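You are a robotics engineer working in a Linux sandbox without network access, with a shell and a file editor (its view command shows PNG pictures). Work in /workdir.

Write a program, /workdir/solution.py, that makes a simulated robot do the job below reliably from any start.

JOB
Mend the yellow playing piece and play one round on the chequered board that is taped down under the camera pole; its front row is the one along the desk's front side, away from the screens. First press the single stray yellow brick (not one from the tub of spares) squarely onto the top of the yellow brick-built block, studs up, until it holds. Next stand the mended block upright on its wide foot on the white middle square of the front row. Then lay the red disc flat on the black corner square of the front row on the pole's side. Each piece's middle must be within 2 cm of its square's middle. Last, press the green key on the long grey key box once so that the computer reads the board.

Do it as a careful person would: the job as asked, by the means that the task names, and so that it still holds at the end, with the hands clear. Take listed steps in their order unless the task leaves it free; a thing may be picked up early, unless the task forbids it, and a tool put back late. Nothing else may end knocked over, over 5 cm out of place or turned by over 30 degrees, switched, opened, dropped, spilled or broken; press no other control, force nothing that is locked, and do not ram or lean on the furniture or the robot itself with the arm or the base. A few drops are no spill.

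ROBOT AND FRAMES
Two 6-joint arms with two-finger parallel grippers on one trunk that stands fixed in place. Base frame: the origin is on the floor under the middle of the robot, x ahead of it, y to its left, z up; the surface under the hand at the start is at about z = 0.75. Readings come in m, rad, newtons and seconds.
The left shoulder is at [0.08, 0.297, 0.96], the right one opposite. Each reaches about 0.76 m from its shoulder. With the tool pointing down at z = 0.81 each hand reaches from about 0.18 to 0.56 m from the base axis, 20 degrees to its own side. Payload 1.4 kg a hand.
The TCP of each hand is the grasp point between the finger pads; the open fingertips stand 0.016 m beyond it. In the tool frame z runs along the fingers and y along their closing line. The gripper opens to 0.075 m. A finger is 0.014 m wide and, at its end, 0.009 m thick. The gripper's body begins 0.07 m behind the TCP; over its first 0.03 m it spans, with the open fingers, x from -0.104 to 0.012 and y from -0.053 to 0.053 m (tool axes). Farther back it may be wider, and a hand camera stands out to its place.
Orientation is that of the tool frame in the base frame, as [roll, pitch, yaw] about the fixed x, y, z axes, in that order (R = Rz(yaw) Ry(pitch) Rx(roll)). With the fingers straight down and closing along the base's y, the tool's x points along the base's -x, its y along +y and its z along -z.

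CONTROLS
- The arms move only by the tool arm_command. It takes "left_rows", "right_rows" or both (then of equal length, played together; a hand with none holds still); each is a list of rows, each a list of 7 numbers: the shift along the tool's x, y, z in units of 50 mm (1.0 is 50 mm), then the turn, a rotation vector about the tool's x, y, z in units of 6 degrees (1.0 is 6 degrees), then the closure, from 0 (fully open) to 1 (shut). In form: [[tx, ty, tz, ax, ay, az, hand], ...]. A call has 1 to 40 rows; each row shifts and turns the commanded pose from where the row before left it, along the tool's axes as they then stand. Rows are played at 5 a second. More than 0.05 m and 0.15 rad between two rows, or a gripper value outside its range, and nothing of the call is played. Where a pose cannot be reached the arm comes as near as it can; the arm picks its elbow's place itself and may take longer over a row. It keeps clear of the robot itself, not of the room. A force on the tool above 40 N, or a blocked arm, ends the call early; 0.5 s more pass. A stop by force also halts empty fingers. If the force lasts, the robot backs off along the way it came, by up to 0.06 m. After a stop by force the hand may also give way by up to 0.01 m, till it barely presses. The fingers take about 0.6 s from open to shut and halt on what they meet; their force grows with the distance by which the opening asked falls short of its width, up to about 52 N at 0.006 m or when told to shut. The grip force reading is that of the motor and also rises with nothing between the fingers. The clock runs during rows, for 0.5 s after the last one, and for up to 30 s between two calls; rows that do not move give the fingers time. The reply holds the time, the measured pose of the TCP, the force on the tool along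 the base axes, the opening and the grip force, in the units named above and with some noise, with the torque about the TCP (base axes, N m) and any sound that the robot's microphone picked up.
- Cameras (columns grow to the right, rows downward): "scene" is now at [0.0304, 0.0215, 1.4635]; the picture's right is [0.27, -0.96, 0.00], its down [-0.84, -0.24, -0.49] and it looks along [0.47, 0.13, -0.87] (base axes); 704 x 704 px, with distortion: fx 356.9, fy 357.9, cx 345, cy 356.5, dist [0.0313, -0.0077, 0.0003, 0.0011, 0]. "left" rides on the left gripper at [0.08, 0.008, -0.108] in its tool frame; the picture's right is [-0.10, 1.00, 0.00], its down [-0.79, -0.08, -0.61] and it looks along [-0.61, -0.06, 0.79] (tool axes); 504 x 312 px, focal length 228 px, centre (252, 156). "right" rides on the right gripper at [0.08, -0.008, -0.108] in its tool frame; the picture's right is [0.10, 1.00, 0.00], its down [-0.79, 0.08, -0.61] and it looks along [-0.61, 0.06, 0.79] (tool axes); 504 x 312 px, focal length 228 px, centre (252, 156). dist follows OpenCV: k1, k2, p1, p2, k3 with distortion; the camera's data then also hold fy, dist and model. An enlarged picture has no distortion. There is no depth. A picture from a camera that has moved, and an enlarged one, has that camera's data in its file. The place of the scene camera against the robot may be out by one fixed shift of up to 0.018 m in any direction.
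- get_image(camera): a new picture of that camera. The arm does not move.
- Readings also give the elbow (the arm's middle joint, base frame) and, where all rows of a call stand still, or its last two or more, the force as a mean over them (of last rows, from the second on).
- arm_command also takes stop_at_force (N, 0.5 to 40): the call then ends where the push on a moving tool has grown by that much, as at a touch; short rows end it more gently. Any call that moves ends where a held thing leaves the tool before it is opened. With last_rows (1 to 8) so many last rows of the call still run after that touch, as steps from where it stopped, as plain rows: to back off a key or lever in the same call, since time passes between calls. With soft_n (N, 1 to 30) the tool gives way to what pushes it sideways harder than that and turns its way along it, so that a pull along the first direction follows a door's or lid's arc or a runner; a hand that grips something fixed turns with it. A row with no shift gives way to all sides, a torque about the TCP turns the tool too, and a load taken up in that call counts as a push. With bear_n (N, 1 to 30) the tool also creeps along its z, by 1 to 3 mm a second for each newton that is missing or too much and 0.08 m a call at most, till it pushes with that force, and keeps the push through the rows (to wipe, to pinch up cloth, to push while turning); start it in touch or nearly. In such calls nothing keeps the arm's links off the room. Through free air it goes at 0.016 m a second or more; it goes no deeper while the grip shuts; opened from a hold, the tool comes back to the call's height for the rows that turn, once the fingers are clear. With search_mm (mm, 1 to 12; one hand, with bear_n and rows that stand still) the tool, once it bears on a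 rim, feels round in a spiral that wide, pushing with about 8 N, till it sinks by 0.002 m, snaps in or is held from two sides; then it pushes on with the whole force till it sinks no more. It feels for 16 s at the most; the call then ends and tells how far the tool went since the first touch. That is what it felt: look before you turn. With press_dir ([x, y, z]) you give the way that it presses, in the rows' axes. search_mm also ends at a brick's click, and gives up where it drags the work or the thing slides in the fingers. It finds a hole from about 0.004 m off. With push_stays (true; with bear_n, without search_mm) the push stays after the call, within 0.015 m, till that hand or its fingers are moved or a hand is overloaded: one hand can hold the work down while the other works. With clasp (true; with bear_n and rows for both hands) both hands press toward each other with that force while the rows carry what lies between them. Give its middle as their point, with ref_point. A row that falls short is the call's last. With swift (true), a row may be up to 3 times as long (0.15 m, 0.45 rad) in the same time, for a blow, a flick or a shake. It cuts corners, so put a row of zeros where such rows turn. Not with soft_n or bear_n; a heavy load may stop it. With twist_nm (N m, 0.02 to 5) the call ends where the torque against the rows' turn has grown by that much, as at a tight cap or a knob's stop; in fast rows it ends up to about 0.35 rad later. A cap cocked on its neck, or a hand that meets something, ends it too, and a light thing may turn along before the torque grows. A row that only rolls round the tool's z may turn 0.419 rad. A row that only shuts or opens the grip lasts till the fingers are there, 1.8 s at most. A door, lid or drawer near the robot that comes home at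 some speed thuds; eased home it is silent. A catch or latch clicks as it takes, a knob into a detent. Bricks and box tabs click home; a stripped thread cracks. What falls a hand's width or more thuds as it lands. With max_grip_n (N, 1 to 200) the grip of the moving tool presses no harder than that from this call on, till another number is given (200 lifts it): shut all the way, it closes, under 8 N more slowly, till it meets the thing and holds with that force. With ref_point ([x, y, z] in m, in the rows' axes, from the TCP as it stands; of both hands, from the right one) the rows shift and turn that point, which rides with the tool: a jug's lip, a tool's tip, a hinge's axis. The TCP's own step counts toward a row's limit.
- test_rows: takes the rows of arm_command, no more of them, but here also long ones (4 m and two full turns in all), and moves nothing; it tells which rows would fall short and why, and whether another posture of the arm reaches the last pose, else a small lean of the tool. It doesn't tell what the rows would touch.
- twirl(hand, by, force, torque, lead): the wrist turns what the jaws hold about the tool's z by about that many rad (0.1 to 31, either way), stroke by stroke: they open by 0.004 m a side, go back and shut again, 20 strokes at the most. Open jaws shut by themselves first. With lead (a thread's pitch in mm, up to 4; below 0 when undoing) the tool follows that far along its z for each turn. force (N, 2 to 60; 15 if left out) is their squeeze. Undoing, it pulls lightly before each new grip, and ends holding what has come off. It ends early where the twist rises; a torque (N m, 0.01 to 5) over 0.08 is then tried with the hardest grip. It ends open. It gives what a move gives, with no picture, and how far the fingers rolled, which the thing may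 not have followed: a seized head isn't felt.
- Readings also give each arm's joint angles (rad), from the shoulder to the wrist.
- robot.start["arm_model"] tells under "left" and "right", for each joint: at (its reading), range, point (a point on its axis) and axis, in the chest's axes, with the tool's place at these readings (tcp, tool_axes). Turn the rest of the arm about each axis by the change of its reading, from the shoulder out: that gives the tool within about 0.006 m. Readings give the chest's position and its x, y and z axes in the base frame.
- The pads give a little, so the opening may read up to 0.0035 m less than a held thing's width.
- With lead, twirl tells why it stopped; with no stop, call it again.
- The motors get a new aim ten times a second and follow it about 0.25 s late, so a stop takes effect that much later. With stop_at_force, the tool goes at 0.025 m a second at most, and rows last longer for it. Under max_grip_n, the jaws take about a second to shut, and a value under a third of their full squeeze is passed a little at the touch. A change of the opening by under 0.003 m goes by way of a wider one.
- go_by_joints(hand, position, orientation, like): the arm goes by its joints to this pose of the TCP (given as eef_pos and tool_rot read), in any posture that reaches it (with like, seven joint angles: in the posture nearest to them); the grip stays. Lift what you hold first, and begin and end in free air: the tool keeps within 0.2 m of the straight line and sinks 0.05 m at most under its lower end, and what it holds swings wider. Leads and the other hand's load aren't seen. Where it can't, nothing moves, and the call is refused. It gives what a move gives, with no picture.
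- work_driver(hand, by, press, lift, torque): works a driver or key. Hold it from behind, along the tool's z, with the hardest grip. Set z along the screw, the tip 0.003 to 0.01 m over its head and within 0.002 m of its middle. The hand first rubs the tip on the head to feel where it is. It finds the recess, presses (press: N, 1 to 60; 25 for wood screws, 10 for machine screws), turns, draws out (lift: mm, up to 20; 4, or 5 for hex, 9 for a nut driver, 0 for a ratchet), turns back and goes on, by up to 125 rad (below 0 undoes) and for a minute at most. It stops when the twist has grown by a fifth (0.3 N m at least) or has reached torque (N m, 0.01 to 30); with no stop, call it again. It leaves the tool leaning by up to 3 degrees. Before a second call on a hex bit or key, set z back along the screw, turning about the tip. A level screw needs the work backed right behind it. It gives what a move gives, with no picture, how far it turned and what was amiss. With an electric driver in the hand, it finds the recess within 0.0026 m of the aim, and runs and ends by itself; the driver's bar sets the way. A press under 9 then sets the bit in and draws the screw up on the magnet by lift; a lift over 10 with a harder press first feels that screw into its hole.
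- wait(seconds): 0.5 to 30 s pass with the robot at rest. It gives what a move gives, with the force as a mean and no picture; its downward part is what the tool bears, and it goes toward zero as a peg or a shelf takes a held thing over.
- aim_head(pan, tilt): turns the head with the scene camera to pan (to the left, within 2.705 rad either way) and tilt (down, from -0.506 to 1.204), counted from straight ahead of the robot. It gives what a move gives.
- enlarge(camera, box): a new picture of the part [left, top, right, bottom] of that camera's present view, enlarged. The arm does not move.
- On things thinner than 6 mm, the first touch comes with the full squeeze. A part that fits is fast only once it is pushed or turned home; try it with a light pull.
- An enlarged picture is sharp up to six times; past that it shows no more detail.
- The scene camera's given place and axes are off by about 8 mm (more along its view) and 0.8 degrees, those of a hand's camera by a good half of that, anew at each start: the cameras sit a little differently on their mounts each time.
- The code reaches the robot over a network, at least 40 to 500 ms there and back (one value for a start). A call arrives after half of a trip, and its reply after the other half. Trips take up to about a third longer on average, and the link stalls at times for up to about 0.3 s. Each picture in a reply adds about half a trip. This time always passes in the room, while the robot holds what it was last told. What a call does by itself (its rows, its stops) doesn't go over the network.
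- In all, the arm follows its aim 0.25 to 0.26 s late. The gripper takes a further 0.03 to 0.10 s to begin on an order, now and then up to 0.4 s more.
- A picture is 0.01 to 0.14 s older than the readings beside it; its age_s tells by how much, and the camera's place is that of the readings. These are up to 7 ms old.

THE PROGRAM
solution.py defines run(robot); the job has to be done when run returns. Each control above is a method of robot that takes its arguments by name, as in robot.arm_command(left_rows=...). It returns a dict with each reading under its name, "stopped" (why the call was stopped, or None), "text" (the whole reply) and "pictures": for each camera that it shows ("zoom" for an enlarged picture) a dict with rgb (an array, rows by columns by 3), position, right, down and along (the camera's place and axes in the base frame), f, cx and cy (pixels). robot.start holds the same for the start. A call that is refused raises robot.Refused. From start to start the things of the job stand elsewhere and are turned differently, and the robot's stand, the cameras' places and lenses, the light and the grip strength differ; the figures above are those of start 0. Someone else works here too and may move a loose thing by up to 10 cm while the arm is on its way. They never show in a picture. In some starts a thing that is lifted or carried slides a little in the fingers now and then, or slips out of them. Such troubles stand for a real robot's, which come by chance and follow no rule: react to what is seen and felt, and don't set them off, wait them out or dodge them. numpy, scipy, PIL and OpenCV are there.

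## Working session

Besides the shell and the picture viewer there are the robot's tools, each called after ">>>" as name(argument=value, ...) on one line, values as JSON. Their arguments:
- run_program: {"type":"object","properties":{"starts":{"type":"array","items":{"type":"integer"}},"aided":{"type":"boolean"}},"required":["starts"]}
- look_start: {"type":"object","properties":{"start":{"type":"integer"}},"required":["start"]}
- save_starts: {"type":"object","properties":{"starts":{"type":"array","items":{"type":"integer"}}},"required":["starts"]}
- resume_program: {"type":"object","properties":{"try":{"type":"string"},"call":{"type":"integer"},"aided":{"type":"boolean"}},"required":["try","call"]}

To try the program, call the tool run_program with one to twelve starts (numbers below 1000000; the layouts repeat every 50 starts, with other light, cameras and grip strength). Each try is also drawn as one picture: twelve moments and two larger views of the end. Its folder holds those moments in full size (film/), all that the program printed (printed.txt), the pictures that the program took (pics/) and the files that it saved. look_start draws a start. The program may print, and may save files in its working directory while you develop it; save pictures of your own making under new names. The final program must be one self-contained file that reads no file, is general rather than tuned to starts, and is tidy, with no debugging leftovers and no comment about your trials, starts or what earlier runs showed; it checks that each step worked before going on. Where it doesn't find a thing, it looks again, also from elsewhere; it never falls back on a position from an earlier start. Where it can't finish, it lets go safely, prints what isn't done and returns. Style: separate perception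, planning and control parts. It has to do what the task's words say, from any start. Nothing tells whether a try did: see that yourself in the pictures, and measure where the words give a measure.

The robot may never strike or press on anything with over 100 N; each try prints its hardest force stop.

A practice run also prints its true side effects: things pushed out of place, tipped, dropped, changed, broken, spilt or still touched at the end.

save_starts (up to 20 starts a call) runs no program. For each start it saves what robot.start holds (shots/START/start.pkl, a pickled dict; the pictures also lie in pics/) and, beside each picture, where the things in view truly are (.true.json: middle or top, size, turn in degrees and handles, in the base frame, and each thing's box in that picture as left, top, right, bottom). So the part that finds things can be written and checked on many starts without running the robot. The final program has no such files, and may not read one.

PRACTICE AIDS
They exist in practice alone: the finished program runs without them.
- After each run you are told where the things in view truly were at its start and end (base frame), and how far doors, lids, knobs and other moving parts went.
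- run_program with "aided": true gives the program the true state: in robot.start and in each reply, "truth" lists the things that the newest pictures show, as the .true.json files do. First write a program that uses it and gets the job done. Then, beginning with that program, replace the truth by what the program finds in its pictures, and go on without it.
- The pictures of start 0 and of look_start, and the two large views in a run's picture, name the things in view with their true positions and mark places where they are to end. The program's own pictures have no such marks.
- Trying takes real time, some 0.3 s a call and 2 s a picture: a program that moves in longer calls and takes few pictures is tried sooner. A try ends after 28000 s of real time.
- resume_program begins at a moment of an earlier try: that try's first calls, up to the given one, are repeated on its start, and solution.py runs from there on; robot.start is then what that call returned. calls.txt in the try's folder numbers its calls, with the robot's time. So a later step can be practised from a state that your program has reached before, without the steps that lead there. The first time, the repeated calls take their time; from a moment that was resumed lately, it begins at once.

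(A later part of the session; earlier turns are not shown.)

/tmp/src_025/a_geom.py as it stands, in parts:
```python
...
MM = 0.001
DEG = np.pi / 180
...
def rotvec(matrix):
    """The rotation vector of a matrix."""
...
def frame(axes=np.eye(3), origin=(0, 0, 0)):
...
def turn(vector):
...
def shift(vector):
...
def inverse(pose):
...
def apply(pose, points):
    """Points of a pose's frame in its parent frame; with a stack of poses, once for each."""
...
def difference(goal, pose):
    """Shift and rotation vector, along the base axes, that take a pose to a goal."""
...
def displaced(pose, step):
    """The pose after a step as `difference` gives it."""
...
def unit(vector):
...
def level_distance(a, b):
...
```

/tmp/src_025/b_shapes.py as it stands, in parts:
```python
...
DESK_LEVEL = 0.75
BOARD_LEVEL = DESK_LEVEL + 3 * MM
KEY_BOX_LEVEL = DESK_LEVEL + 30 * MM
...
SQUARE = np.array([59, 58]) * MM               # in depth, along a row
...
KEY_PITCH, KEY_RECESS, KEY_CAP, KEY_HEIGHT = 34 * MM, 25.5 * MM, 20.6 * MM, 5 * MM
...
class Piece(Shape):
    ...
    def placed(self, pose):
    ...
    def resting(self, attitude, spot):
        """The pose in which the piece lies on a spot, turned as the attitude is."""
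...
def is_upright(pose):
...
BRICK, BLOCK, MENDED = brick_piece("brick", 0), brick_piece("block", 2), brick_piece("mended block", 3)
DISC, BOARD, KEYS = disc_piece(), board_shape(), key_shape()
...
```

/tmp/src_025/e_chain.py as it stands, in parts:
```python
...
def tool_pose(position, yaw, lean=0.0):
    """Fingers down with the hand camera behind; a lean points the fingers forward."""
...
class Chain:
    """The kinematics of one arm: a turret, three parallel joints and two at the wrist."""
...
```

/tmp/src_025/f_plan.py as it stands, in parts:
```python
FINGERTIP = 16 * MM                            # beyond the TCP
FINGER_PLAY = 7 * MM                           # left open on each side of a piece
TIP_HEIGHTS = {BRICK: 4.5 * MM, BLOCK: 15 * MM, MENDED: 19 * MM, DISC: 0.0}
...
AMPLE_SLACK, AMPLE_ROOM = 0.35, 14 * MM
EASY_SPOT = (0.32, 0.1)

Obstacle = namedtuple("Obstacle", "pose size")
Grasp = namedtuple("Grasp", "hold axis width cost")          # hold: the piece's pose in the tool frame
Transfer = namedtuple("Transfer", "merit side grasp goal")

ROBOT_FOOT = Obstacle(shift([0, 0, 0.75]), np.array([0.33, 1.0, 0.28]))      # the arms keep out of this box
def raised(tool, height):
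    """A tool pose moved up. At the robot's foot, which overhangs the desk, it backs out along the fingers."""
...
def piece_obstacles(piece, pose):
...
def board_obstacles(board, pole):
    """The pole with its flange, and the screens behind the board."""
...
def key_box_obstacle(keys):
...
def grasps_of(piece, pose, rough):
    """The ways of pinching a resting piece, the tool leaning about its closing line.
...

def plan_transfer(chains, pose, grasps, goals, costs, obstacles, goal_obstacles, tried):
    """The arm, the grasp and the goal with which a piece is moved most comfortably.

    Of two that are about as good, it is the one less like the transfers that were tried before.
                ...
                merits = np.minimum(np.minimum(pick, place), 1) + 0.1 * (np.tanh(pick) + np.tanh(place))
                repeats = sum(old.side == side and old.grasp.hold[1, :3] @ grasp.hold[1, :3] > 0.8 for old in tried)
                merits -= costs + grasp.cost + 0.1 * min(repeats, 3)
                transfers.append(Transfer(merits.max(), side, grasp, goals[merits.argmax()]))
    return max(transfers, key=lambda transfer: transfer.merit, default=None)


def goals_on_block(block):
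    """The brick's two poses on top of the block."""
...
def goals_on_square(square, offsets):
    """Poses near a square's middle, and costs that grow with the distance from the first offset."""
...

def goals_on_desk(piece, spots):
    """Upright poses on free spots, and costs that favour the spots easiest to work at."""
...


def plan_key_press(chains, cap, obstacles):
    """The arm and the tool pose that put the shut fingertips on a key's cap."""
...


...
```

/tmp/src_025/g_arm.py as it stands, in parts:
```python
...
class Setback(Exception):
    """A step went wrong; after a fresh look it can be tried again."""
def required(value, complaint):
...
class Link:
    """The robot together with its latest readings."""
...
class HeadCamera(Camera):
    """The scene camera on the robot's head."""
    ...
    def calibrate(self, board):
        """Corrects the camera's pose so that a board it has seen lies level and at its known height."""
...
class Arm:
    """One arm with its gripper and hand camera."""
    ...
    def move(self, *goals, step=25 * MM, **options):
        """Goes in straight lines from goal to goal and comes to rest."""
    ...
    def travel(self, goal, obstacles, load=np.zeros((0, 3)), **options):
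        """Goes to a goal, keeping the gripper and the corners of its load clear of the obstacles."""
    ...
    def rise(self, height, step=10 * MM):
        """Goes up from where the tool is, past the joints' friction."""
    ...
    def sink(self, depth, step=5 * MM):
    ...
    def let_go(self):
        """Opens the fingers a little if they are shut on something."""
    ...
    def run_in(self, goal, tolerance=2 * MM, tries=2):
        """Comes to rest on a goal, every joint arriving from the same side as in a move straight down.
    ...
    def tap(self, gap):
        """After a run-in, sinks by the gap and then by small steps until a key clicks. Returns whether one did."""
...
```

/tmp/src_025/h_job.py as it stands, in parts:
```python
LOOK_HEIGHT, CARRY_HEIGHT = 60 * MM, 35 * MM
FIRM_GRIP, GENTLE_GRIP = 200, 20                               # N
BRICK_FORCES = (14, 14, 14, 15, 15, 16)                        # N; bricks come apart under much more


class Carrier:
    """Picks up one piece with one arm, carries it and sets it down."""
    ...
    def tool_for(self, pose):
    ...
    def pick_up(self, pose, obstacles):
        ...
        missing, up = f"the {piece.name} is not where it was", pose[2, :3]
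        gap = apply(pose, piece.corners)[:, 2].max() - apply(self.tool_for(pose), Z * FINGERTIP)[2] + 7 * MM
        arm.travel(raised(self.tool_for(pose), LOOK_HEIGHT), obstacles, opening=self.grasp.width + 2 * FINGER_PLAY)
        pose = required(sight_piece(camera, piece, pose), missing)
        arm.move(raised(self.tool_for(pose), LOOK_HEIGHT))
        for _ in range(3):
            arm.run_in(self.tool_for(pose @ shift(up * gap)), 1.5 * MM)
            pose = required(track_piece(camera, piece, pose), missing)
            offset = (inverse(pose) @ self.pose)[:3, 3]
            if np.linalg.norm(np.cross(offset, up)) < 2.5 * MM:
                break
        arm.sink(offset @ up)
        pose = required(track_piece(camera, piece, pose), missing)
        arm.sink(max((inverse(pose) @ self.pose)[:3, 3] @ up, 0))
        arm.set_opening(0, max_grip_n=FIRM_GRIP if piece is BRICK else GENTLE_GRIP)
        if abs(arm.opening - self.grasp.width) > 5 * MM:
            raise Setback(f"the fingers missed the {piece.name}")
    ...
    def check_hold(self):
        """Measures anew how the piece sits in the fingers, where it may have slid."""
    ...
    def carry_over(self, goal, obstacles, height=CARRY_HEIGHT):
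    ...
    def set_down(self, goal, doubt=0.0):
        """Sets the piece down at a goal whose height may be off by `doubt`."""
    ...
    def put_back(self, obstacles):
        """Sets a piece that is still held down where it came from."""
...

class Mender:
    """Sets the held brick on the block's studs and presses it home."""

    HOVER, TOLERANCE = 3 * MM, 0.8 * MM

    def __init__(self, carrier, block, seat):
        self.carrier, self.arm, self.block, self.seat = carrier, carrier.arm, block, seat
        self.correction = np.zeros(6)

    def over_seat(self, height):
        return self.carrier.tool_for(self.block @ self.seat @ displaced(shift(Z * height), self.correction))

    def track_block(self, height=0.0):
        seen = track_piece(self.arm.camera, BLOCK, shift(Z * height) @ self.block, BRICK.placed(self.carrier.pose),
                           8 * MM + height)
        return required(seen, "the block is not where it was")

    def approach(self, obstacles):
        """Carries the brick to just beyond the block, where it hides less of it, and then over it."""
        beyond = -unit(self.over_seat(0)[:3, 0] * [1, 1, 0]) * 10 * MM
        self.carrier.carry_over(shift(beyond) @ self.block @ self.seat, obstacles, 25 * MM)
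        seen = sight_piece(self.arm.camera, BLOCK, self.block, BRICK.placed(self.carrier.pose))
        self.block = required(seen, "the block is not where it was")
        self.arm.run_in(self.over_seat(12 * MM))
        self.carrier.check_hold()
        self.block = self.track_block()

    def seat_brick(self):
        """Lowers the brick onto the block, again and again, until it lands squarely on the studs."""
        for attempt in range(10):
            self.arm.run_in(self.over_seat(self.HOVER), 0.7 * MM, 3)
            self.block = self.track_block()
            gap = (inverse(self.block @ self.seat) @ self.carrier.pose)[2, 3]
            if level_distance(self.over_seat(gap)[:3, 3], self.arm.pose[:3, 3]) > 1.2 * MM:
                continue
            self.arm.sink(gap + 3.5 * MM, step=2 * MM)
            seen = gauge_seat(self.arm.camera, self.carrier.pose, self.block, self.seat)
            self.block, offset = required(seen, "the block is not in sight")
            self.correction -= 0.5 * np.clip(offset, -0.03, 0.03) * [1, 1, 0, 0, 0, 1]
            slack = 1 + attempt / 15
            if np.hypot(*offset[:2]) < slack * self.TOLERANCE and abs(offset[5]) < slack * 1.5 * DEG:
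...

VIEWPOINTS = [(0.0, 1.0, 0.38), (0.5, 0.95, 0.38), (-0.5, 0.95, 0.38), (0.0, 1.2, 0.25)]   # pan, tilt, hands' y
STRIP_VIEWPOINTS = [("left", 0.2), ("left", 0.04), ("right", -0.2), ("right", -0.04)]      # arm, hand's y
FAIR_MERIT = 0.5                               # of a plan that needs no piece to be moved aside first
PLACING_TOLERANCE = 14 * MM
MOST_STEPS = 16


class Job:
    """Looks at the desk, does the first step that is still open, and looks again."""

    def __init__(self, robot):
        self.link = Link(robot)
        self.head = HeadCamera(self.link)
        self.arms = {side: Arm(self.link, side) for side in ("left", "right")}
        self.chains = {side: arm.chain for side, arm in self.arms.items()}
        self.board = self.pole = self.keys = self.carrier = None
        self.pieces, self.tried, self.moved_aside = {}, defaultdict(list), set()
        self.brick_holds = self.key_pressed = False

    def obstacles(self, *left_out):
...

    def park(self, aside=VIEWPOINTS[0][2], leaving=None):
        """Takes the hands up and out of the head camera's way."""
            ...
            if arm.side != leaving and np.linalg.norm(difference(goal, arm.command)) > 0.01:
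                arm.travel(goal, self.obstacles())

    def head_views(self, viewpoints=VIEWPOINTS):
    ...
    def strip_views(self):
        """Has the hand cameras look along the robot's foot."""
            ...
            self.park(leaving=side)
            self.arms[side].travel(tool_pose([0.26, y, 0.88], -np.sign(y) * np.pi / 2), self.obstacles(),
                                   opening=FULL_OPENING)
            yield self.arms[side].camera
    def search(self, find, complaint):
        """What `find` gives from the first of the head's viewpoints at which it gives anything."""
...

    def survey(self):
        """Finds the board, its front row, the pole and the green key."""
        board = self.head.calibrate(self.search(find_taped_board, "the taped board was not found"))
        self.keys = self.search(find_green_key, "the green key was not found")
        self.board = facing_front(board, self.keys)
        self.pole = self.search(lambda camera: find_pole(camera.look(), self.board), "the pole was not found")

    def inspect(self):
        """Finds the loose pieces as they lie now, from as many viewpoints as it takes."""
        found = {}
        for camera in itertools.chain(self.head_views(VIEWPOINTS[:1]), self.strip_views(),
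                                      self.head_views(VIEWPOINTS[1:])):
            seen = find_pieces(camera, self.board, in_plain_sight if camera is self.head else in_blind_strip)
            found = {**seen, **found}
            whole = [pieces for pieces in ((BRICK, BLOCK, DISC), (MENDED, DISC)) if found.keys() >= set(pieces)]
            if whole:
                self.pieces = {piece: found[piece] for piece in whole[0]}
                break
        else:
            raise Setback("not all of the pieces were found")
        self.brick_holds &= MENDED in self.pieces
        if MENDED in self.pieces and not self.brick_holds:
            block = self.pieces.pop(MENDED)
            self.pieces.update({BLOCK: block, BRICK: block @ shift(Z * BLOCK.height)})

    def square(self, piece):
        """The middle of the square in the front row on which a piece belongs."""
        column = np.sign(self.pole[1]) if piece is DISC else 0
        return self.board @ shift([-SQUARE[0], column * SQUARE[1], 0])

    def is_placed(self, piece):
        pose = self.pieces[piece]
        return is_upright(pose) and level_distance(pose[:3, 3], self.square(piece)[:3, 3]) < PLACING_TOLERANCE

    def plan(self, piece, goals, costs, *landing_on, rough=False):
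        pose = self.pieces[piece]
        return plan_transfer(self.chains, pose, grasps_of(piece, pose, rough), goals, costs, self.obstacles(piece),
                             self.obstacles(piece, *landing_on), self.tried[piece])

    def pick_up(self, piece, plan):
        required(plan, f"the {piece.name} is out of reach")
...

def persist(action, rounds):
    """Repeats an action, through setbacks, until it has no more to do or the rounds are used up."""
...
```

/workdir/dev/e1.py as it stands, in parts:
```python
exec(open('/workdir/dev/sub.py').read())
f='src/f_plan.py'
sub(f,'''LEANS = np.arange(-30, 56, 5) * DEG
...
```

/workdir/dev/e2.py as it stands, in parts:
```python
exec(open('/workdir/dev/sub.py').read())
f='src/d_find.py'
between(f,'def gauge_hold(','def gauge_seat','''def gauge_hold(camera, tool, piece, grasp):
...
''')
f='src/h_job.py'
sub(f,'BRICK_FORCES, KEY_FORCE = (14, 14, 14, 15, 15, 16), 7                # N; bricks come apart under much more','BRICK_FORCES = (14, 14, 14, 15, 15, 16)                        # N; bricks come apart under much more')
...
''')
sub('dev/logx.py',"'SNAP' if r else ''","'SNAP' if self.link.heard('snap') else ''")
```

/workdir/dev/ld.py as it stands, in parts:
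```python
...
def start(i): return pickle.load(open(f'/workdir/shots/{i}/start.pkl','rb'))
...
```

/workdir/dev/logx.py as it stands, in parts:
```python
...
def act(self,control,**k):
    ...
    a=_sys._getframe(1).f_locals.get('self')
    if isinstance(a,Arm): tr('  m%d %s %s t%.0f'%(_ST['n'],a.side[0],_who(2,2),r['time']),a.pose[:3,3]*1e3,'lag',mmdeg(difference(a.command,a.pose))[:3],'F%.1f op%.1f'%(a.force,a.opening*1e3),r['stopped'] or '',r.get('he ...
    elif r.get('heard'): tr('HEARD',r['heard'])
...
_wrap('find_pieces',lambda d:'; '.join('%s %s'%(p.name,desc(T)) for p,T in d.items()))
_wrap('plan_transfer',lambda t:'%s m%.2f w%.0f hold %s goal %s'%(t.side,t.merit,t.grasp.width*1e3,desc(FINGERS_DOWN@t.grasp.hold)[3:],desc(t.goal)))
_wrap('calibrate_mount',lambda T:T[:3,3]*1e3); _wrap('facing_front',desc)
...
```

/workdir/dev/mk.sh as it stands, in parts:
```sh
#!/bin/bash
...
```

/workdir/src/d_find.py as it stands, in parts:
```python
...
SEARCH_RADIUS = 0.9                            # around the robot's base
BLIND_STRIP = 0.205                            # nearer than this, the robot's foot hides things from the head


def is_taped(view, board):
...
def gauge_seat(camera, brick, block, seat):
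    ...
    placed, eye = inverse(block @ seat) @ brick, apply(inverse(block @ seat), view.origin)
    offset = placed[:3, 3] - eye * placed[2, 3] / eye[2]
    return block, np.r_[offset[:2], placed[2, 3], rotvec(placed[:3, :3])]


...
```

```bash
cd /workdir; cat > /tmp/e.py <<'E'
exec(open('/workdir/dev/sub.py').read())
# --- seat
sub('src/d_find.py','''BLIND_STRIP = 0.205                            # nearer than this, the robot's foot hides things from the head
''','''BLIND_STRIP = 0.205                            # nearer than this, the robot's foot hides things from the head
LOOSE_GAP = 1.25 * MM                          # under a brick that lies on the studs without being pressed home
''')
sub('src/d_find.py','''    offset = placed[:3, 3] - eye * placed[2, 3] / eye[2]
    return block, np.r_[offset[:2], placed[2, 3], rotvec(placed[:3, :3])]
''','''    depth_error = eye * (placed[2, 3] - LOOSE_GAP) / eye[2]
    return block @ seat @ shift(depth_error) @ inverse(seat), difference(shift(-depth_error) @ placed, np.eye(4))
''')
between('src/h_job.py','class Mender:','VIEWPOINTS = [','''class Mender:
    """Sets the held brick on the block's studs and presses it home."""

    HOVER, TOLERANCE = 4.5 * MM, 0.8 * MM
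    SIGHT_BIAS = 1.6 * MM                      # by which a block that the brick half hides is seen too high

    def __init__(self, carrier, block, seat):
        self.carrier, self.arm, self.block, self.seat = carrier, carrier.arm, block, seat
        self.correction = np.zeros(6)

    @property
    def gap(self):
        """The height of the brick over its seat."""
        return (inverse(self.block @ self.seat) @ self.carrier.pose)[2, 3]

    def over_seat(self, height):
        return self.carrier.tool_for(self.block @ self.seat @ displaced(shift(Z * height), self.correction))

    def track_block(self, height=0.0):
        """Finds the block anew, up to about so much higher than it was."""
        seen = track_piece(self.arm.camera, BLOCK, shift(Z * height) @ self.block, BRICK.placed(self.carrier.pose),
                           8 * MM + height)
        sight = apply(required(seen, "the block is not where it was"), Z * BLOCK.height) - self.arm.camera.pose[:3, 3]
        self.block = shift(sight * self.SIGHT_BIAS / max(-sight[2], 0.4 * np.linalg.norm(sight))) @ seen

    def approach(self, obstacles):
        """Carries the brick to just beyond the block, where it hides less of it, and then over it."""
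        beyond = -unit(self.over_seat(0)[:3, 0] * [1, 1, 0]) * 10 * MM
        self.carrier.carry_over(shift(beyond) @ self.block @ self.seat, obstacles, 25 * MM)
        seen = sight_piece(self.arm.camera, BLOCK, self.block, BRICK.placed(self.carrier.pose))
        self.block = required(seen, "the block is not where it was")
        self.arm.run_in(self.over_seat(12 * MM))
        self.carrier.check_hold()
        self.track_block()

    def seat_brick(self):
        """Lowers the brick onto the block, again and again, until it lands squarely on the studs."""
        for attempt in range(10):
            self.arm.run_in(self.over_seat(self.HOVER), 0.7 * MM, 3)
            self.track_block()
            if level_distance(self.over_seat(self.gap)[:3, 3], self.arm.pose[:3, 3]) > 1.2 * MM:
                continue
            self.arm.sink(self.gap + 2 * MM, step=2 * MM)
            seen = gauge_seat(self.arm.camera, self.carrier.pose, self.block, self.seat)
            self.block, offset = required(seen, "the block is not in sight")
            limits = np.array([3 * MM, 3 * MM, 0, 0, 0, 2 * DEG])
            self.correction -= 0.4 * np.clip(offset, -limits, limits)
            slack = 1 + attempt / 15
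            if np.hypot(*offset[:2]) < slack * self.TOLERANCE and abs(offset[5]) < slack * 1.5 * DEG:
                return
            self.arm.rise(8 * MM, step=5 * MM)
            self.carrier.check_hold()
            self.track_block()
        raise Setback("the brick does not sit on the studs")

    def press_home(self):
        """Presses, then lifts the brick a little and looks whether the block comes along."""
        for force in BRICK_FORCES:
            self.seat_brick()
            seated, standing = self.arm.command, self.block
            self.arm.press(force)
            self.arm.move(seated, step=10 * MM)
            self.arm.rise(13 * MM, step=5 * MM)
            self.carrier.check_hold()
            self.track_block(6 * MM)
            if self.gap < 3.5 * MM:
                return self.carrier.set_down(standing @ self.seat)
        raise Setback("the brick does not hold")


''')
# --- planner
sub('src/f_plan.py','''                repeats = sum(old.side == side and old.grasp.hold[1, :3] @ grasp.hold[1, :3] > 0.8 for old in tried)
                merits -= costs + grasp.cost + 0.1 * min(repeats, 3)
                transfers.append(Transfer(merits.max(), side, grasp, goals[merits.argmax()]))
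''','''                repeats = sum(old.side == side and old.grasp.hold[1, :3] @ grasp.hold[1, :3] > 0.8 for old in tried)
                merits = np.where(place > 0, merits - costs - grasp.cost - 0.1 * min(repeats, 3), -np.inf)
                if place.max() > 0:
                    transfers.append(Transfer(merits.max(), piece, side, grasp, goals[merits.argmax()]))
''')
sub('src/f_plan.py','''def plan_transfer(chains, pose, grasps, goals, costs, obstacles, goal_obstacles, tried):
    """The arm, the grasp and the goal with which a piece is moved most comfortably.
''','''def plan_transfer(chains, piece, pose, grasps, goals, costs, obstacles, goal_obstacles, tried):
    """The arm, the grasp and the goal with which a piece is moved most comfortably, or None.
''')
sub('src/f_plan.py','"merit side grasp goal"','"merit piece side grasp goal"')
sub('src/f_plan.py','''EASY_SPOT = (0.32, 0.1)
''','''EASY_SPOT = (0.32, 0.1)
FAIR_MERIT = 0.8                               # of a transfer that needs no piece to be moved aside first
RIGHTING_TURN = 75 * DEG                       # as far as the gripper can tip a piece; it falls the rest of the way
PLACING_TOLERANCE = 14 * MM
''')
between('src/f_plan.py','def goals_on_desk','def plan_key_press','''def righted(pose):
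    """A piece's attitude after it has been tipped towards upright."""
    if is_upright(pose):
        return np.eye(4)
    axis = unit(np.cross(pose[:3, 2], Z)) if pose[2, 2] > -0.9 else pose[:3, 0]
    return turn(axis * RIGHTING_TURN) @ frame(pose[:3, :3])


def goals_on_desk(piece, attitude, spots):
    """Poses on free spots, and costs that favour the spots easiest to work at."""
    options = list(itertools.product(spots, np.arange(0, 360, 30) * DEG))
    goals = np.array([piece.resting(turn(Z * yaw) @ attitude, spot) for spot, yaw in options])
    return goals, np.array([3 * level_distance(spot, EASY_SPOT) for spot, _ in options])


class Layout:
    """Where the things on the desk are, and the transfers that can be planned among them."""

    def __init__(self, chains):
        self.chains = chains
        self.board = self.pole = self.keys = None
        self.pieces, self.tried = {}, defaultdict(list)

    def after(self, transfer):
        """The layout that a transfer would leave."""
        layout = copy.copy(self)
        layout.pieces = {**self.pieces, transfer.piece: transfer.goal}
        return layout

    def obstacles(self, *left_out):
        fixed = [] if self.pole is None else board_obstacles(self.board, self.pole)
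        if self.keys is not None and KEYS not in left_out:
            fixed.append(key_box_obstacle(self.keys))
        loose = [box for piece, pose in self.pieces.items() if piece not in left_out
                 for box in piece_obstacles(piece, pose)]
        return [ROBOT_FOOT, *fixed, *loose]

    def square(self, piece):
        """The middle of the square in the front row on which a piece belongs."""
        column = np.sign(self.pole[1]) if piece is DISC else 0
        return self.board @ shift([-SQUARE[0], column * SQUARE[1], 0])

    def is_placed(self, piece):
        pose = self.pieces.get(piece)
        return (pose is not None and is_upright(pose) and
                level_distance(pose[:3, 3], self.square(piece)[:3, 3]) < PLACING_TOLERANCE)

    def free_spots(self, piece):
        """Spots in front of the board that are well away from the other pieces."""
        spots = apply(self.board, list(itertools.product(np.arange(-0.32, -0.17, 0.035), np.arange(-0.3, 0.16, 0.05),
                                                         [DESK_LEVEL - BOARD_LEVEL])))
        others = [pose[:3, 3] for other, pose in self.pieces.items() if other is not piece]
        return [spot for spot in spots if all(level_distance(spot, other) > 0.1 for other in others)]

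    def transfer(self, piece, goals, costs, *landing_on, rough=False):
        pose = self.pieces[piece]
        return plan_transfer(self.chains, piece, pose, grasps_of(piece, pose, rough), goals, costs,
                             self.obstacles(piece), self.obstacles(piece, *landing_on), self.tried[piece])

    def to_goal(self, piece):
        """The transfer of a piece to where it belongs: the brick on the block, the others on their squares."""
        if piece is BRICK:
            return self.transfer(BRICK, *goals_on_block(self.pieces[BLOCK]), BLOCK)
        apart = np.sign(self.pole[1]) * Y * (1 if piece is DISC else -1)
        offsets = np.array([3 * apart, 3 * apart - 6 * X, 6 * apart]) * MM
        return self.transfer(piece, *goals_on_square(self.square(piece), offsets))

    def to_free_spot(self, piece):
        """The transfer that moves a piece aside, tipping it up if it has fallen over."""
        return self.transfer(piece, *goals_on_desk(piece, righted(self.pieces[piece]), self.free_spots(piece)), rough=True)

    def next_transfer(self, piece):
        """The transfer of a piece to its goal, or one that has to prepare for it. Also tells whether it is the former."""
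        involved = (BLOCK, BRICK) if piece is BRICK else (piece,)
        for other in involved:
            if not is_upright(self.pieces[other]):
                return self.to_free_spot(other), False
        merit = lambda transfer: -1 if transfer is None else min(transfer.merit, 1)
        direct = self.to_goal(piece)
        if merit(direct) < FAIR_MERIT:
            moves = [move for move in map(self.to_free_spot, involved) if move is not None]
            prospects = [merit(self.after(move).to_goal(piece)) + 0.1 * merit(move) for move in moves]
            if moves and (direct is None or max(prospects) > merit(direct) + 0.3):
                return moves[np.argmax(prospects)], False
        return direct, True


''')
# --- job
between('src/h_job.py','FAIR_MERIT = 0.5','MOST_STEPS','')
between('src/h_job.py','class Job:','    def park(','''class Job:
    """Looks at the desk, does the first step that is still open, and looks again."""

    def __init__(self, robot):
        self.link = Link(robot)
        self.head = HeadCamera(self.link)
        self.arms = {side: Arm(self.link, side) for side in ("left", "right")}
        self.layout = Layout({side: arm.chain for side, arm in self.arms.items()})
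        self.carrier = None
        self.brick_holds = self.key_pressed = False

''')
between('src/h_job.py','    def survey(','def persist','''    def survey(self):
        """Finds the board, its front row, the pole and the green key."""
        layout = self.layout
        board = self.head.calibrate(self.search(find_taped_board, "the taped board was not found"))
        layout.keys = self.search(find_green_key, "the green key was not found")
        layout.board = facing_front(board, layout.keys)
        layout.pole = self.search(lambda camera: find_pole(camera.look(), layout.board), "the pole was not found")

    def inspect(self):
        """Finds the loose pieces as they lie now, from as many viewpoints as it takes."""
        found = {}
        for camera in itertools.chain(self.head_views(VIEWPOINTS[:1]), self.strip_views(),
                                      self.head_views(VIEWPOINTS[1:])):
            seen = find_pieces(camera, self.layout.board, in_plain_sight if camera is self.head else in_blind_strip)
            found = {**seen, **found}
            whole = [pieces for pieces in ((BRICK, BLOCK, DISC), (MENDED, DISC)) if found.keys() >= set(pieces)]
            if whole:
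                pieces = self.layout.pieces = {piece: found[piece] for piece in whole[0]}
                break
        else:
            raise Setback("not all of the pieces were found")
        self.brick_holds &= MENDED in pieces
        if MENDED in pieces and not self.brick_holds:
            block = pieces.pop(MENDED)
            pieces.update({BLOCK: block, BRICK: block @ shift(Z * BLOCK.height)})

    def work_on(self, piece):
        """Takes a piece to its goal or, where that needs preparing, moves a piece aside."""
        layout = self.layout
        transfer, final = layout.next_transfer(piece)
        required(transfer, f"the {piece.name} cannot be taken to its place")
        layout.tried[transfer.piece].append(transfer)
        self.park(leaving=transfer.side)
        self.carrier = Carrier(self.arms[transfer.side], transfer.piece, transfer.grasp)
        self.carrier.pick_up(layout.pieces[transfer.piece], layout.obstacles())
        if not final:
            self.carrier.carry_over(transfer.goal, layout.obstacles(transfer.piece))
            self.carrier.set_down(transfer.goal, 20 * MM)
        elif piece is BRICK:
            self.mend(transfer.goal)
        else:
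            self.place(transfer.goal)

    def mend(self, goal):
        block = self.layout.pieces[BLOCK]
        mender = Mender(self.carrier, block, inverse(block) @ goal)
        mender.approach(self.layout.obstacles(BRICK))
        mender.press_home()
        self.brick_holds = True

    def place(self, goal):
        """Sets the held piece on the board as the hand camera sees it."""
        carrier, piece, board = self.carrier, self.carrier.piece, self.layout.board
        on_board = inverse(board) @ goal
        others = [solid for other, pose in self.layout.pieces.items() if other is not piece
                  for solid in other.placed(pose)]
        carrier.carry_over(goal, self.layout.obstacles(piece))
        for spread in (15 * MM, 4 * MM):
            view = carrier.arm.camera.look(hidden=piece.placed(carrier.pose) + others)
            merit, board = fit_board(view, board, spread)
            if merit < BOARD_MERIT:
                raise Setback("the hand camera does not see the board")
            carrier.arm.move(carrier.tool_for(shift(Z * 25 * MM) @ board @ on_board))
        carrier.check_hold()
        carrier.set_down(board @ on_board)

    def press_key(self):
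        layout = self.layout
        layout.keys = keys = self.search(find_green_key, "the green key was not found")
        merit, side, tool = plan_key_press(layout.chains, apply(keys, Z * KEY_HEIGHT), layout.obstacles(KEYS))
        if merit < 0:
            raise Setback("the green key is out of reach")
        arm, on_keys = self.arms[side], inverse(keys) @ tool
        arm.travel(shift(Z * LOOK_HEIGHT) @ tool, layout.obstacles(), opening=0, max_grip_n=GENTLE_GRIP)
        for height in (30 * MM, 10 * MM):
            keys = required(sight_keys(arm.camera, keys), "the green key is not where it was")
            arm.run_in(keys @ shift(Z * height) @ on_keys)
        keys = required(sight_keys(arm.camera, keys), "the green key is not where it was")
        offset = (inverse(keys) @ arm.pose - on_keys)[:3, 3]
        if np.hypot(*offset[:2]) > 4 * MM:
            raise Setback("the fingertips are not over the green key")
        self.key_pressed = arm.tap(offset[2])
        if not self.key_pressed:
            raise Setback("the green key did not click")
        arm.press(KEY_FORCE)
        arm.rise(LOOK_HEIGHT + 20 * MM)

    def open_steps(self):
        """The steps that are not done, each with the call that does it."""
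        steps = [("press the brick onto the block", lambda: self.work_on(BRICK), self.brick_holds),
                 ("stand the block on its square", lambda: self.work_on(MENDED), self.layout.is_placed(MENDED)),
                 ("lay the disc on its square", lambda: self.work_on(DISC), self.layout.is_placed(DISC)),
                 ("press the green key", self.press_key, self.key_pressed)]
        return [(name, call) for name, call, done in steps if not done]

    def recover(self):
        """Sets down anything held and lifts the hands off the desk."""
        if self.carrier is not None and self.carrier.origin is not None:
            self.carrier.put_back(self.layout.obstacles(self.carrier.piece))
        for arm in self.arms.values():
            arm.let_go()
            if arm.pose[2, 3] < DESK_LEVEL + 0.08:
                arm.rise(LOOK_HEIGHT)

    def advance(self):
        """Does the first step that is still open. Returns whether there is more to do."""
        self.recover()
        if self.layout.pole is None:
            self.survey()
        self.inspect()
        steps = self.open_steps()
        if not steps or self.key_pressed:
            return False
        steps[0][1]()
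        return True

    def withdraw(self):
        self.recover()
        self.park()


''')
sub('src/h_job.py','arm.travel(goal, self.obstacles())','arm.travel(goal, self.layout.obstacles())')
sub('src/h_job.py','''            self.arms[side].travel(tool_pose([0.26, y, 0.88], -np.sign(y) * np.pi / 2), self.obstacles(),
''','''            self.arms[side].travel(tool_pose([0.26, y, 0.88], -np.sign(y) * np.pi / 2), self.layout.obstacles(),
''')
sub('src/h_job.py','''BRICK_FORCES = (14, 14, 14, 15, 15, 16)                        # N; bricks come apart under much more
''','''BRICK_FORCES = (14, 14, 14, 15, 15, 16)                        # N; bricks come apart under much more
KEY_FORCE = 5                                                  # N
''')
between('src/h_job.py','        gap = apply(pose, piece.corners)','        arm.sink(offset @ up)','''        gap = apply(pose, piece.corners)[:, 2].max() - apply(self.tool_for(pose), Z * FINGERTIP)[2] + 7 * MM
        height = LOOK_HEIGHT - TIP_HEIGHTS[piece] * is_upright(pose)
        arm.travel(raised(self.tool_for(pose), height), obstacles, opening=self.grasp.width + 2 * FINGER_PLAY)
        pose = required(sight_piece(camera, piece, pose), missing)
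        arm.move(raised(self.tool_for(pose), height))
        for _ in range(3):
            arm.run_in(self.tool_for(pose @ shift(up * gap)), 1.5 * MM)
            pose = required(track_piece(camera, piece, pose), missing)
            offset = (inverse(pose) @ self.pose)[:3, 3]
            miss = np.linalg.norm(np.cross(offset, up))
            if miss < 2.5 * MM:
                break
        if miss > FINGER_PLAY - 2 * MM:
            raise Setback(f"the fingers do not come over the {piece.name}")
''')
sub('dev/logx.py',"'%s m%.2f w%.0f hold %s goal %s'%(t.side,","'%s %s m%.2f w%.0f hold %s goal %s'%(t.piece.name,t.side,")
sub('dev/logx.py',"a.pose[:3,3]*1e3,'lag',mmdeg(difference(a.command,a.pose))[:3],","a.pose[:3,3]*1e3,")
sub('dev/logx.py',"r['stopped'] or '',r.get('heard') or '')","r['stopped'] or '',r.get('heard') or '',' '.join(x[x.find('(row'):] for x in r['text'].split('\\n') if 'out of reach' in x))")
E
python3 /tmp/e.py
cat > dev/t5.py <<'E'
exec(open('/workdir/dev/ld.py').read())
def scene(i):
    T=layout(i); c=lambda n:np.array(T[n].get('centre',T[n].get('top')),float); yaw=lambda n:turn(Z*T[n]['yaw']*DEG)
    at=lambda n,z:shift([*c(n)[:2],z])
    board=at('front centre square',BOARD_LEVEL)@yaw('front centre square')@turn(Z*np.pi/2)@shift(X*SQUARE[0])
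    keys=at('read key',KEY_BOX_LEVEL)@yaw('front centre square') if 'read key' in T else board@shift([-0.039,-0.307,0.027])@turn(-Z*np.pi/2)
    return board,keys,{BRICK:at('top brick',.75)@yaw('top brick'),BLOCK:at('middle brick',.75)@yaw('middle brick'),DISC:at('disc',.75)}
def lay(i):
    S=start(i); L=Layout({s:Chain(S,s) for s in('left','right')}); L.board,L.keys,L.pieces=scene(i); L.pole=np.array([0,-0.145,0]); return L
def show(L,t):
    if t is None: return 'NONE'
    tool=L.pieces[t.piece]@inverse(t.grasp.hold)
    return '%s %s%.2f w%.0f l%.0f'%(t.piece.name[:2],t.side[0],t.merit,t.grasp.width*1e3,np.degrees(np.arcsin(tool[2,0]))*-1)
def one(i):
    L=lay(i); o='%2d'%i; t0=time.process_time()
    for piece in (BRICK,MENDED,DISC):
        o+=' |'
        for k in range(3):
            t,final=L.next_transfer(piece)
            if not final: d=L.to_goal(piece); o+=' (%s)'%(d and '%.2f'%d.merit)
            o+=' '+show(L,t)+('' if final else ' >')
            if t is None: break
            L.tried[t.piece].append(t); L=L.after(t)
            if final: break
        if piece is BRICK: L.pieces[MENDED]=L.pieces.pop(BLOCK); L.pieces.pop(BRICK)
    return o+' t%.0f'%(time.process_time()-t0)
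if __name__=='__main__':
    from multiprocessing import Pool
    with Pool(2) as p: print('\n'.join(p.map(one,[int(a) for a in sys.argv[1:]] or range(40),1)))
E
time OMP_NUM_THREADS=1 python3 dev/t5.py
```

```text
 0 | br l1.19 w16 l0 | me l1.19 w16 l0 | di l1.18 w49 l0 t3
 1 | br l1.19 w16 l0 | me l1.19 w16 l0 | (0.72) di l1.03 w49 l-30 > di l1.18 w49 l0 t14
 2 | (None) bl l0.54 w32 l-30 > br l1.20 w32 l0 | me l1.11 w32 l20 | di l1.08 w49 l25 t8
 3 | br l1.18 w16 l0 | me l1.16 w16 l-5 | di l1.06 w49 l30 t2
 4 | br l1.19 w16 l0 | me l1.08 w16 l25 | di l1.03 w49 l40 t3
 5 | br l1.14 w16 l-5 | me l1.07 w32 l30 | di l1.03 w49 l40 t3
 6 | br l1.18 w16 l0 | me l1.06 w32 l35 | di r1.03 w49 l40 t3
 7 | br l1.18 w16 l0 | me l1.17 w16 l0 | (0.44) di l1.03 w49 l-30 > di l1.16 w49 l-5 t12
 8 | br l1.18 w16 l0 | me l1.09 w32 l25 | di r1.07 w49 l30 t4
 9 | br l1.18 w16 l0 | me l1.09 w16 l25 | di r1.07 w49 l30 t2
10 | br l1.15 w32 l-10 | me l1.06 w16 l30 | di r1.07 w49 l30 t2
11 | br l1.10 w32 l20 | me r0.51 w16 l50 | di r1.00 w49 l40 t4
12 | br l1.19 w16 l0 | me l1.15 w32 l-5 | di r1.11 w49 l20 t4
13 | br l1.15 w16 l-10 | me r1.01 w16 l45 | (0.71) di r1.00 w49 l-30 > di r1.07 w49 l30 t12
14 | br l1.18 w16 l0 | me l1.11 w32 l20 | di l1.09 w49 l25 t3
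15 | br l1.18 w16 l0 | me l1.11 w16 l20 | di r1.05 w49 l35 t2
16 | br l1.16 w32 l-5 | me l1.13 w32 l-10 | di l1.09 w49 l20 t3
17 | br l1.15 w16 l-10 | me l1.05 w32 l35 | di l1.08 w49 l25 t3
18 | br l1.19 w32 l0 | me l1.08 w16 l30 | di l0.98 w49 l40 t2
19 | br l1.16 w16 l0 | me l1.02 w16 l20 | (0.46) di r0.94 w49 l-30 > di r1.07 w49 l30 t10
20 | br l1.16 w16 l5 | me l1.15 w32 l-5 | di r1.10 w49 l20 t3
21 | br l1.19 w16 l0 | me l1.08 w16 l30 | di l0.99 w49 l40 t2
22 | br l1.17 w32 l0 | me r1.00 w32 l45 | di l1.09 w49 l25 t3
23 | br l1.19 w16 l0 | me l1.03 w16 l40 | di l0.70 w49 l40 t13
24 | br l1.10 w32 l20 | me l0.37 w32 l50 | di r1.00 w49 l40 t4
25 | br l1.19 w32 l0 | me l1.07 w32 l30 | di l1.03 w49 l40 t2
26 | br l1.16 w16 l5 | me l1.09 w32 l25 | di l1.05 w49 l35 t2
27 | br l0.87 w32 l-10 | me l1.15 w16 l-5 | di l1.18 w49 l0 t3
28 | br l1.18 w16 l0 | me l1.11 w32 l20 | di l1.08 w49 l25 t3
29 | br l1.20 w32 l0 | me l1.16 w32 l-5 | di l1.10 w49 l20 t4
30 | br l1.16 w32 l-5 | me r1.02 w32 l45 | di l1.08 w49 l25 t3
31 | br l1.19 w16 l0 | me l1.09 w32 l25 | di l1.05 w49 l35 t3
32 | br l1.10 w32 l20 | me r0.52 w32 l50 | di r1.01 w49 l40 t4
33 | br l1.17 w16 l0 | me l1.15 w16 l-5 | di l1.11 w49 l20 t2
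34 | (None) bl l-0.15 w32 l-30 > br l1.20 w32 l0 | me l1.16 w32 l-5 | di l1.11 w49 l20 t9
35 | br l1.16 w16 l5 | me l1.11 w32 l20 | di l1.07 w49 l25 t2
36 | br l1.19 w16 l0 | me l1.19 w32 l0 | di l1.10 w49 l20 t3
37 | br l1.18 w16 l0 | me l1.07 w32 l30 | di l1.03 w49 l40 t3
38 | br l1.15 w32 l-10 | me l1.04 w16 l40 | di r1.03 w49 l40 t2
39 | br l1.19 w16 l0 | me l1.08 w16 l30 | di l0.99 w49 l40 t2
real	1m31.022s
user	2m54.409s
sys	0m0.309s
```

```bash
cd /workdir; cat > dev/t15.py <<'E'
exec(open('/workdir/dev/t5.py').read().split("if __name__")[0])
rng=np.random.default_rng(1)
for i,piece,k in [(0,BRICK,1),(3,BRICK,2),(4,BRICK,3),(5,MENDED,1),(6,MENDED,2),(8,MENDED,3),(9,BLOCK,1),(9,MENDED,1),(10,MENDED,1)]:
  for where in ('desk','board'):
    if where=='board' and piece is not MENDED: continue
    L=lay(i)
    if piece is MENDED: L.pieces[MENDED]=L.pieces.pop(BLOCK); L.pieces.pop(BRICK)
    spot=L.pieces[piece][:3,3] if where=='desk' else L.square(MENDED)[:3,3]
    yaw=rng.uniform(0,6.28); L.pieces[piece]=piece.resting(turn(Z*yaw)@piece.attitudes[k],spot)
    t,final=L.next_transfer(BRICK if piece is BLOCK else piece)
    print(i,piece.name,k,where,'yaw %.0f'%np.degrees(yaw),show(L,t),t and 'tilt %.0f lean %.0f'%(np.degrees(np.arccos(t.goal[2,2])),-np.degrees(np.arcsin((t.goal@inverse(t.grasp.hold))[2,0]))))
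E
OMP_NUM_THREADS=1 python3 dev/t15.py; dev/mk.sh
```

```text
0 brick 1 desk yaw 184 br r0.35 w32 l40 tilt 15 lean -35
3 brick 2 desk yaw 342 br l0.60 w16 l-30 tilt 15 lean 45
4 brick 3 desk yaw 52 br l0.91 w32 l40 tilt 105 lean -35
5 mended block 1 desk yaw 341 me l1.03 w32 l-30 tilt 31 lean 45
5 mended block 1 board yaw 112 me l1.00 w32 l40 tilt 31 lean -35
6 mended block 2 desk yaw 152 me r1.03 w16 l-30 tilt 15 lean 45
6 mended block 2 board yaw 298 NONE None
8 mended block 3 desk yaw 147 me l0.80 w32 l-30 tilt 105 lean 45
8 mended block 3 board yaw 198 NONE None
9 block 1 desk yaw 10 bl r0.80 w32 l-30 tilt 38 lean 45
9 mended block 1 desk yaw 271 me r0.95 w32 l-30 tilt 31 lean 45
9 mended block 1 board yaw 194 me r0.16 w32 l40 tilt 31 lean -33
10 mended block 1 desk yaw 119 NONE None
10 mended block 1 board yaw 284 NONE None
```

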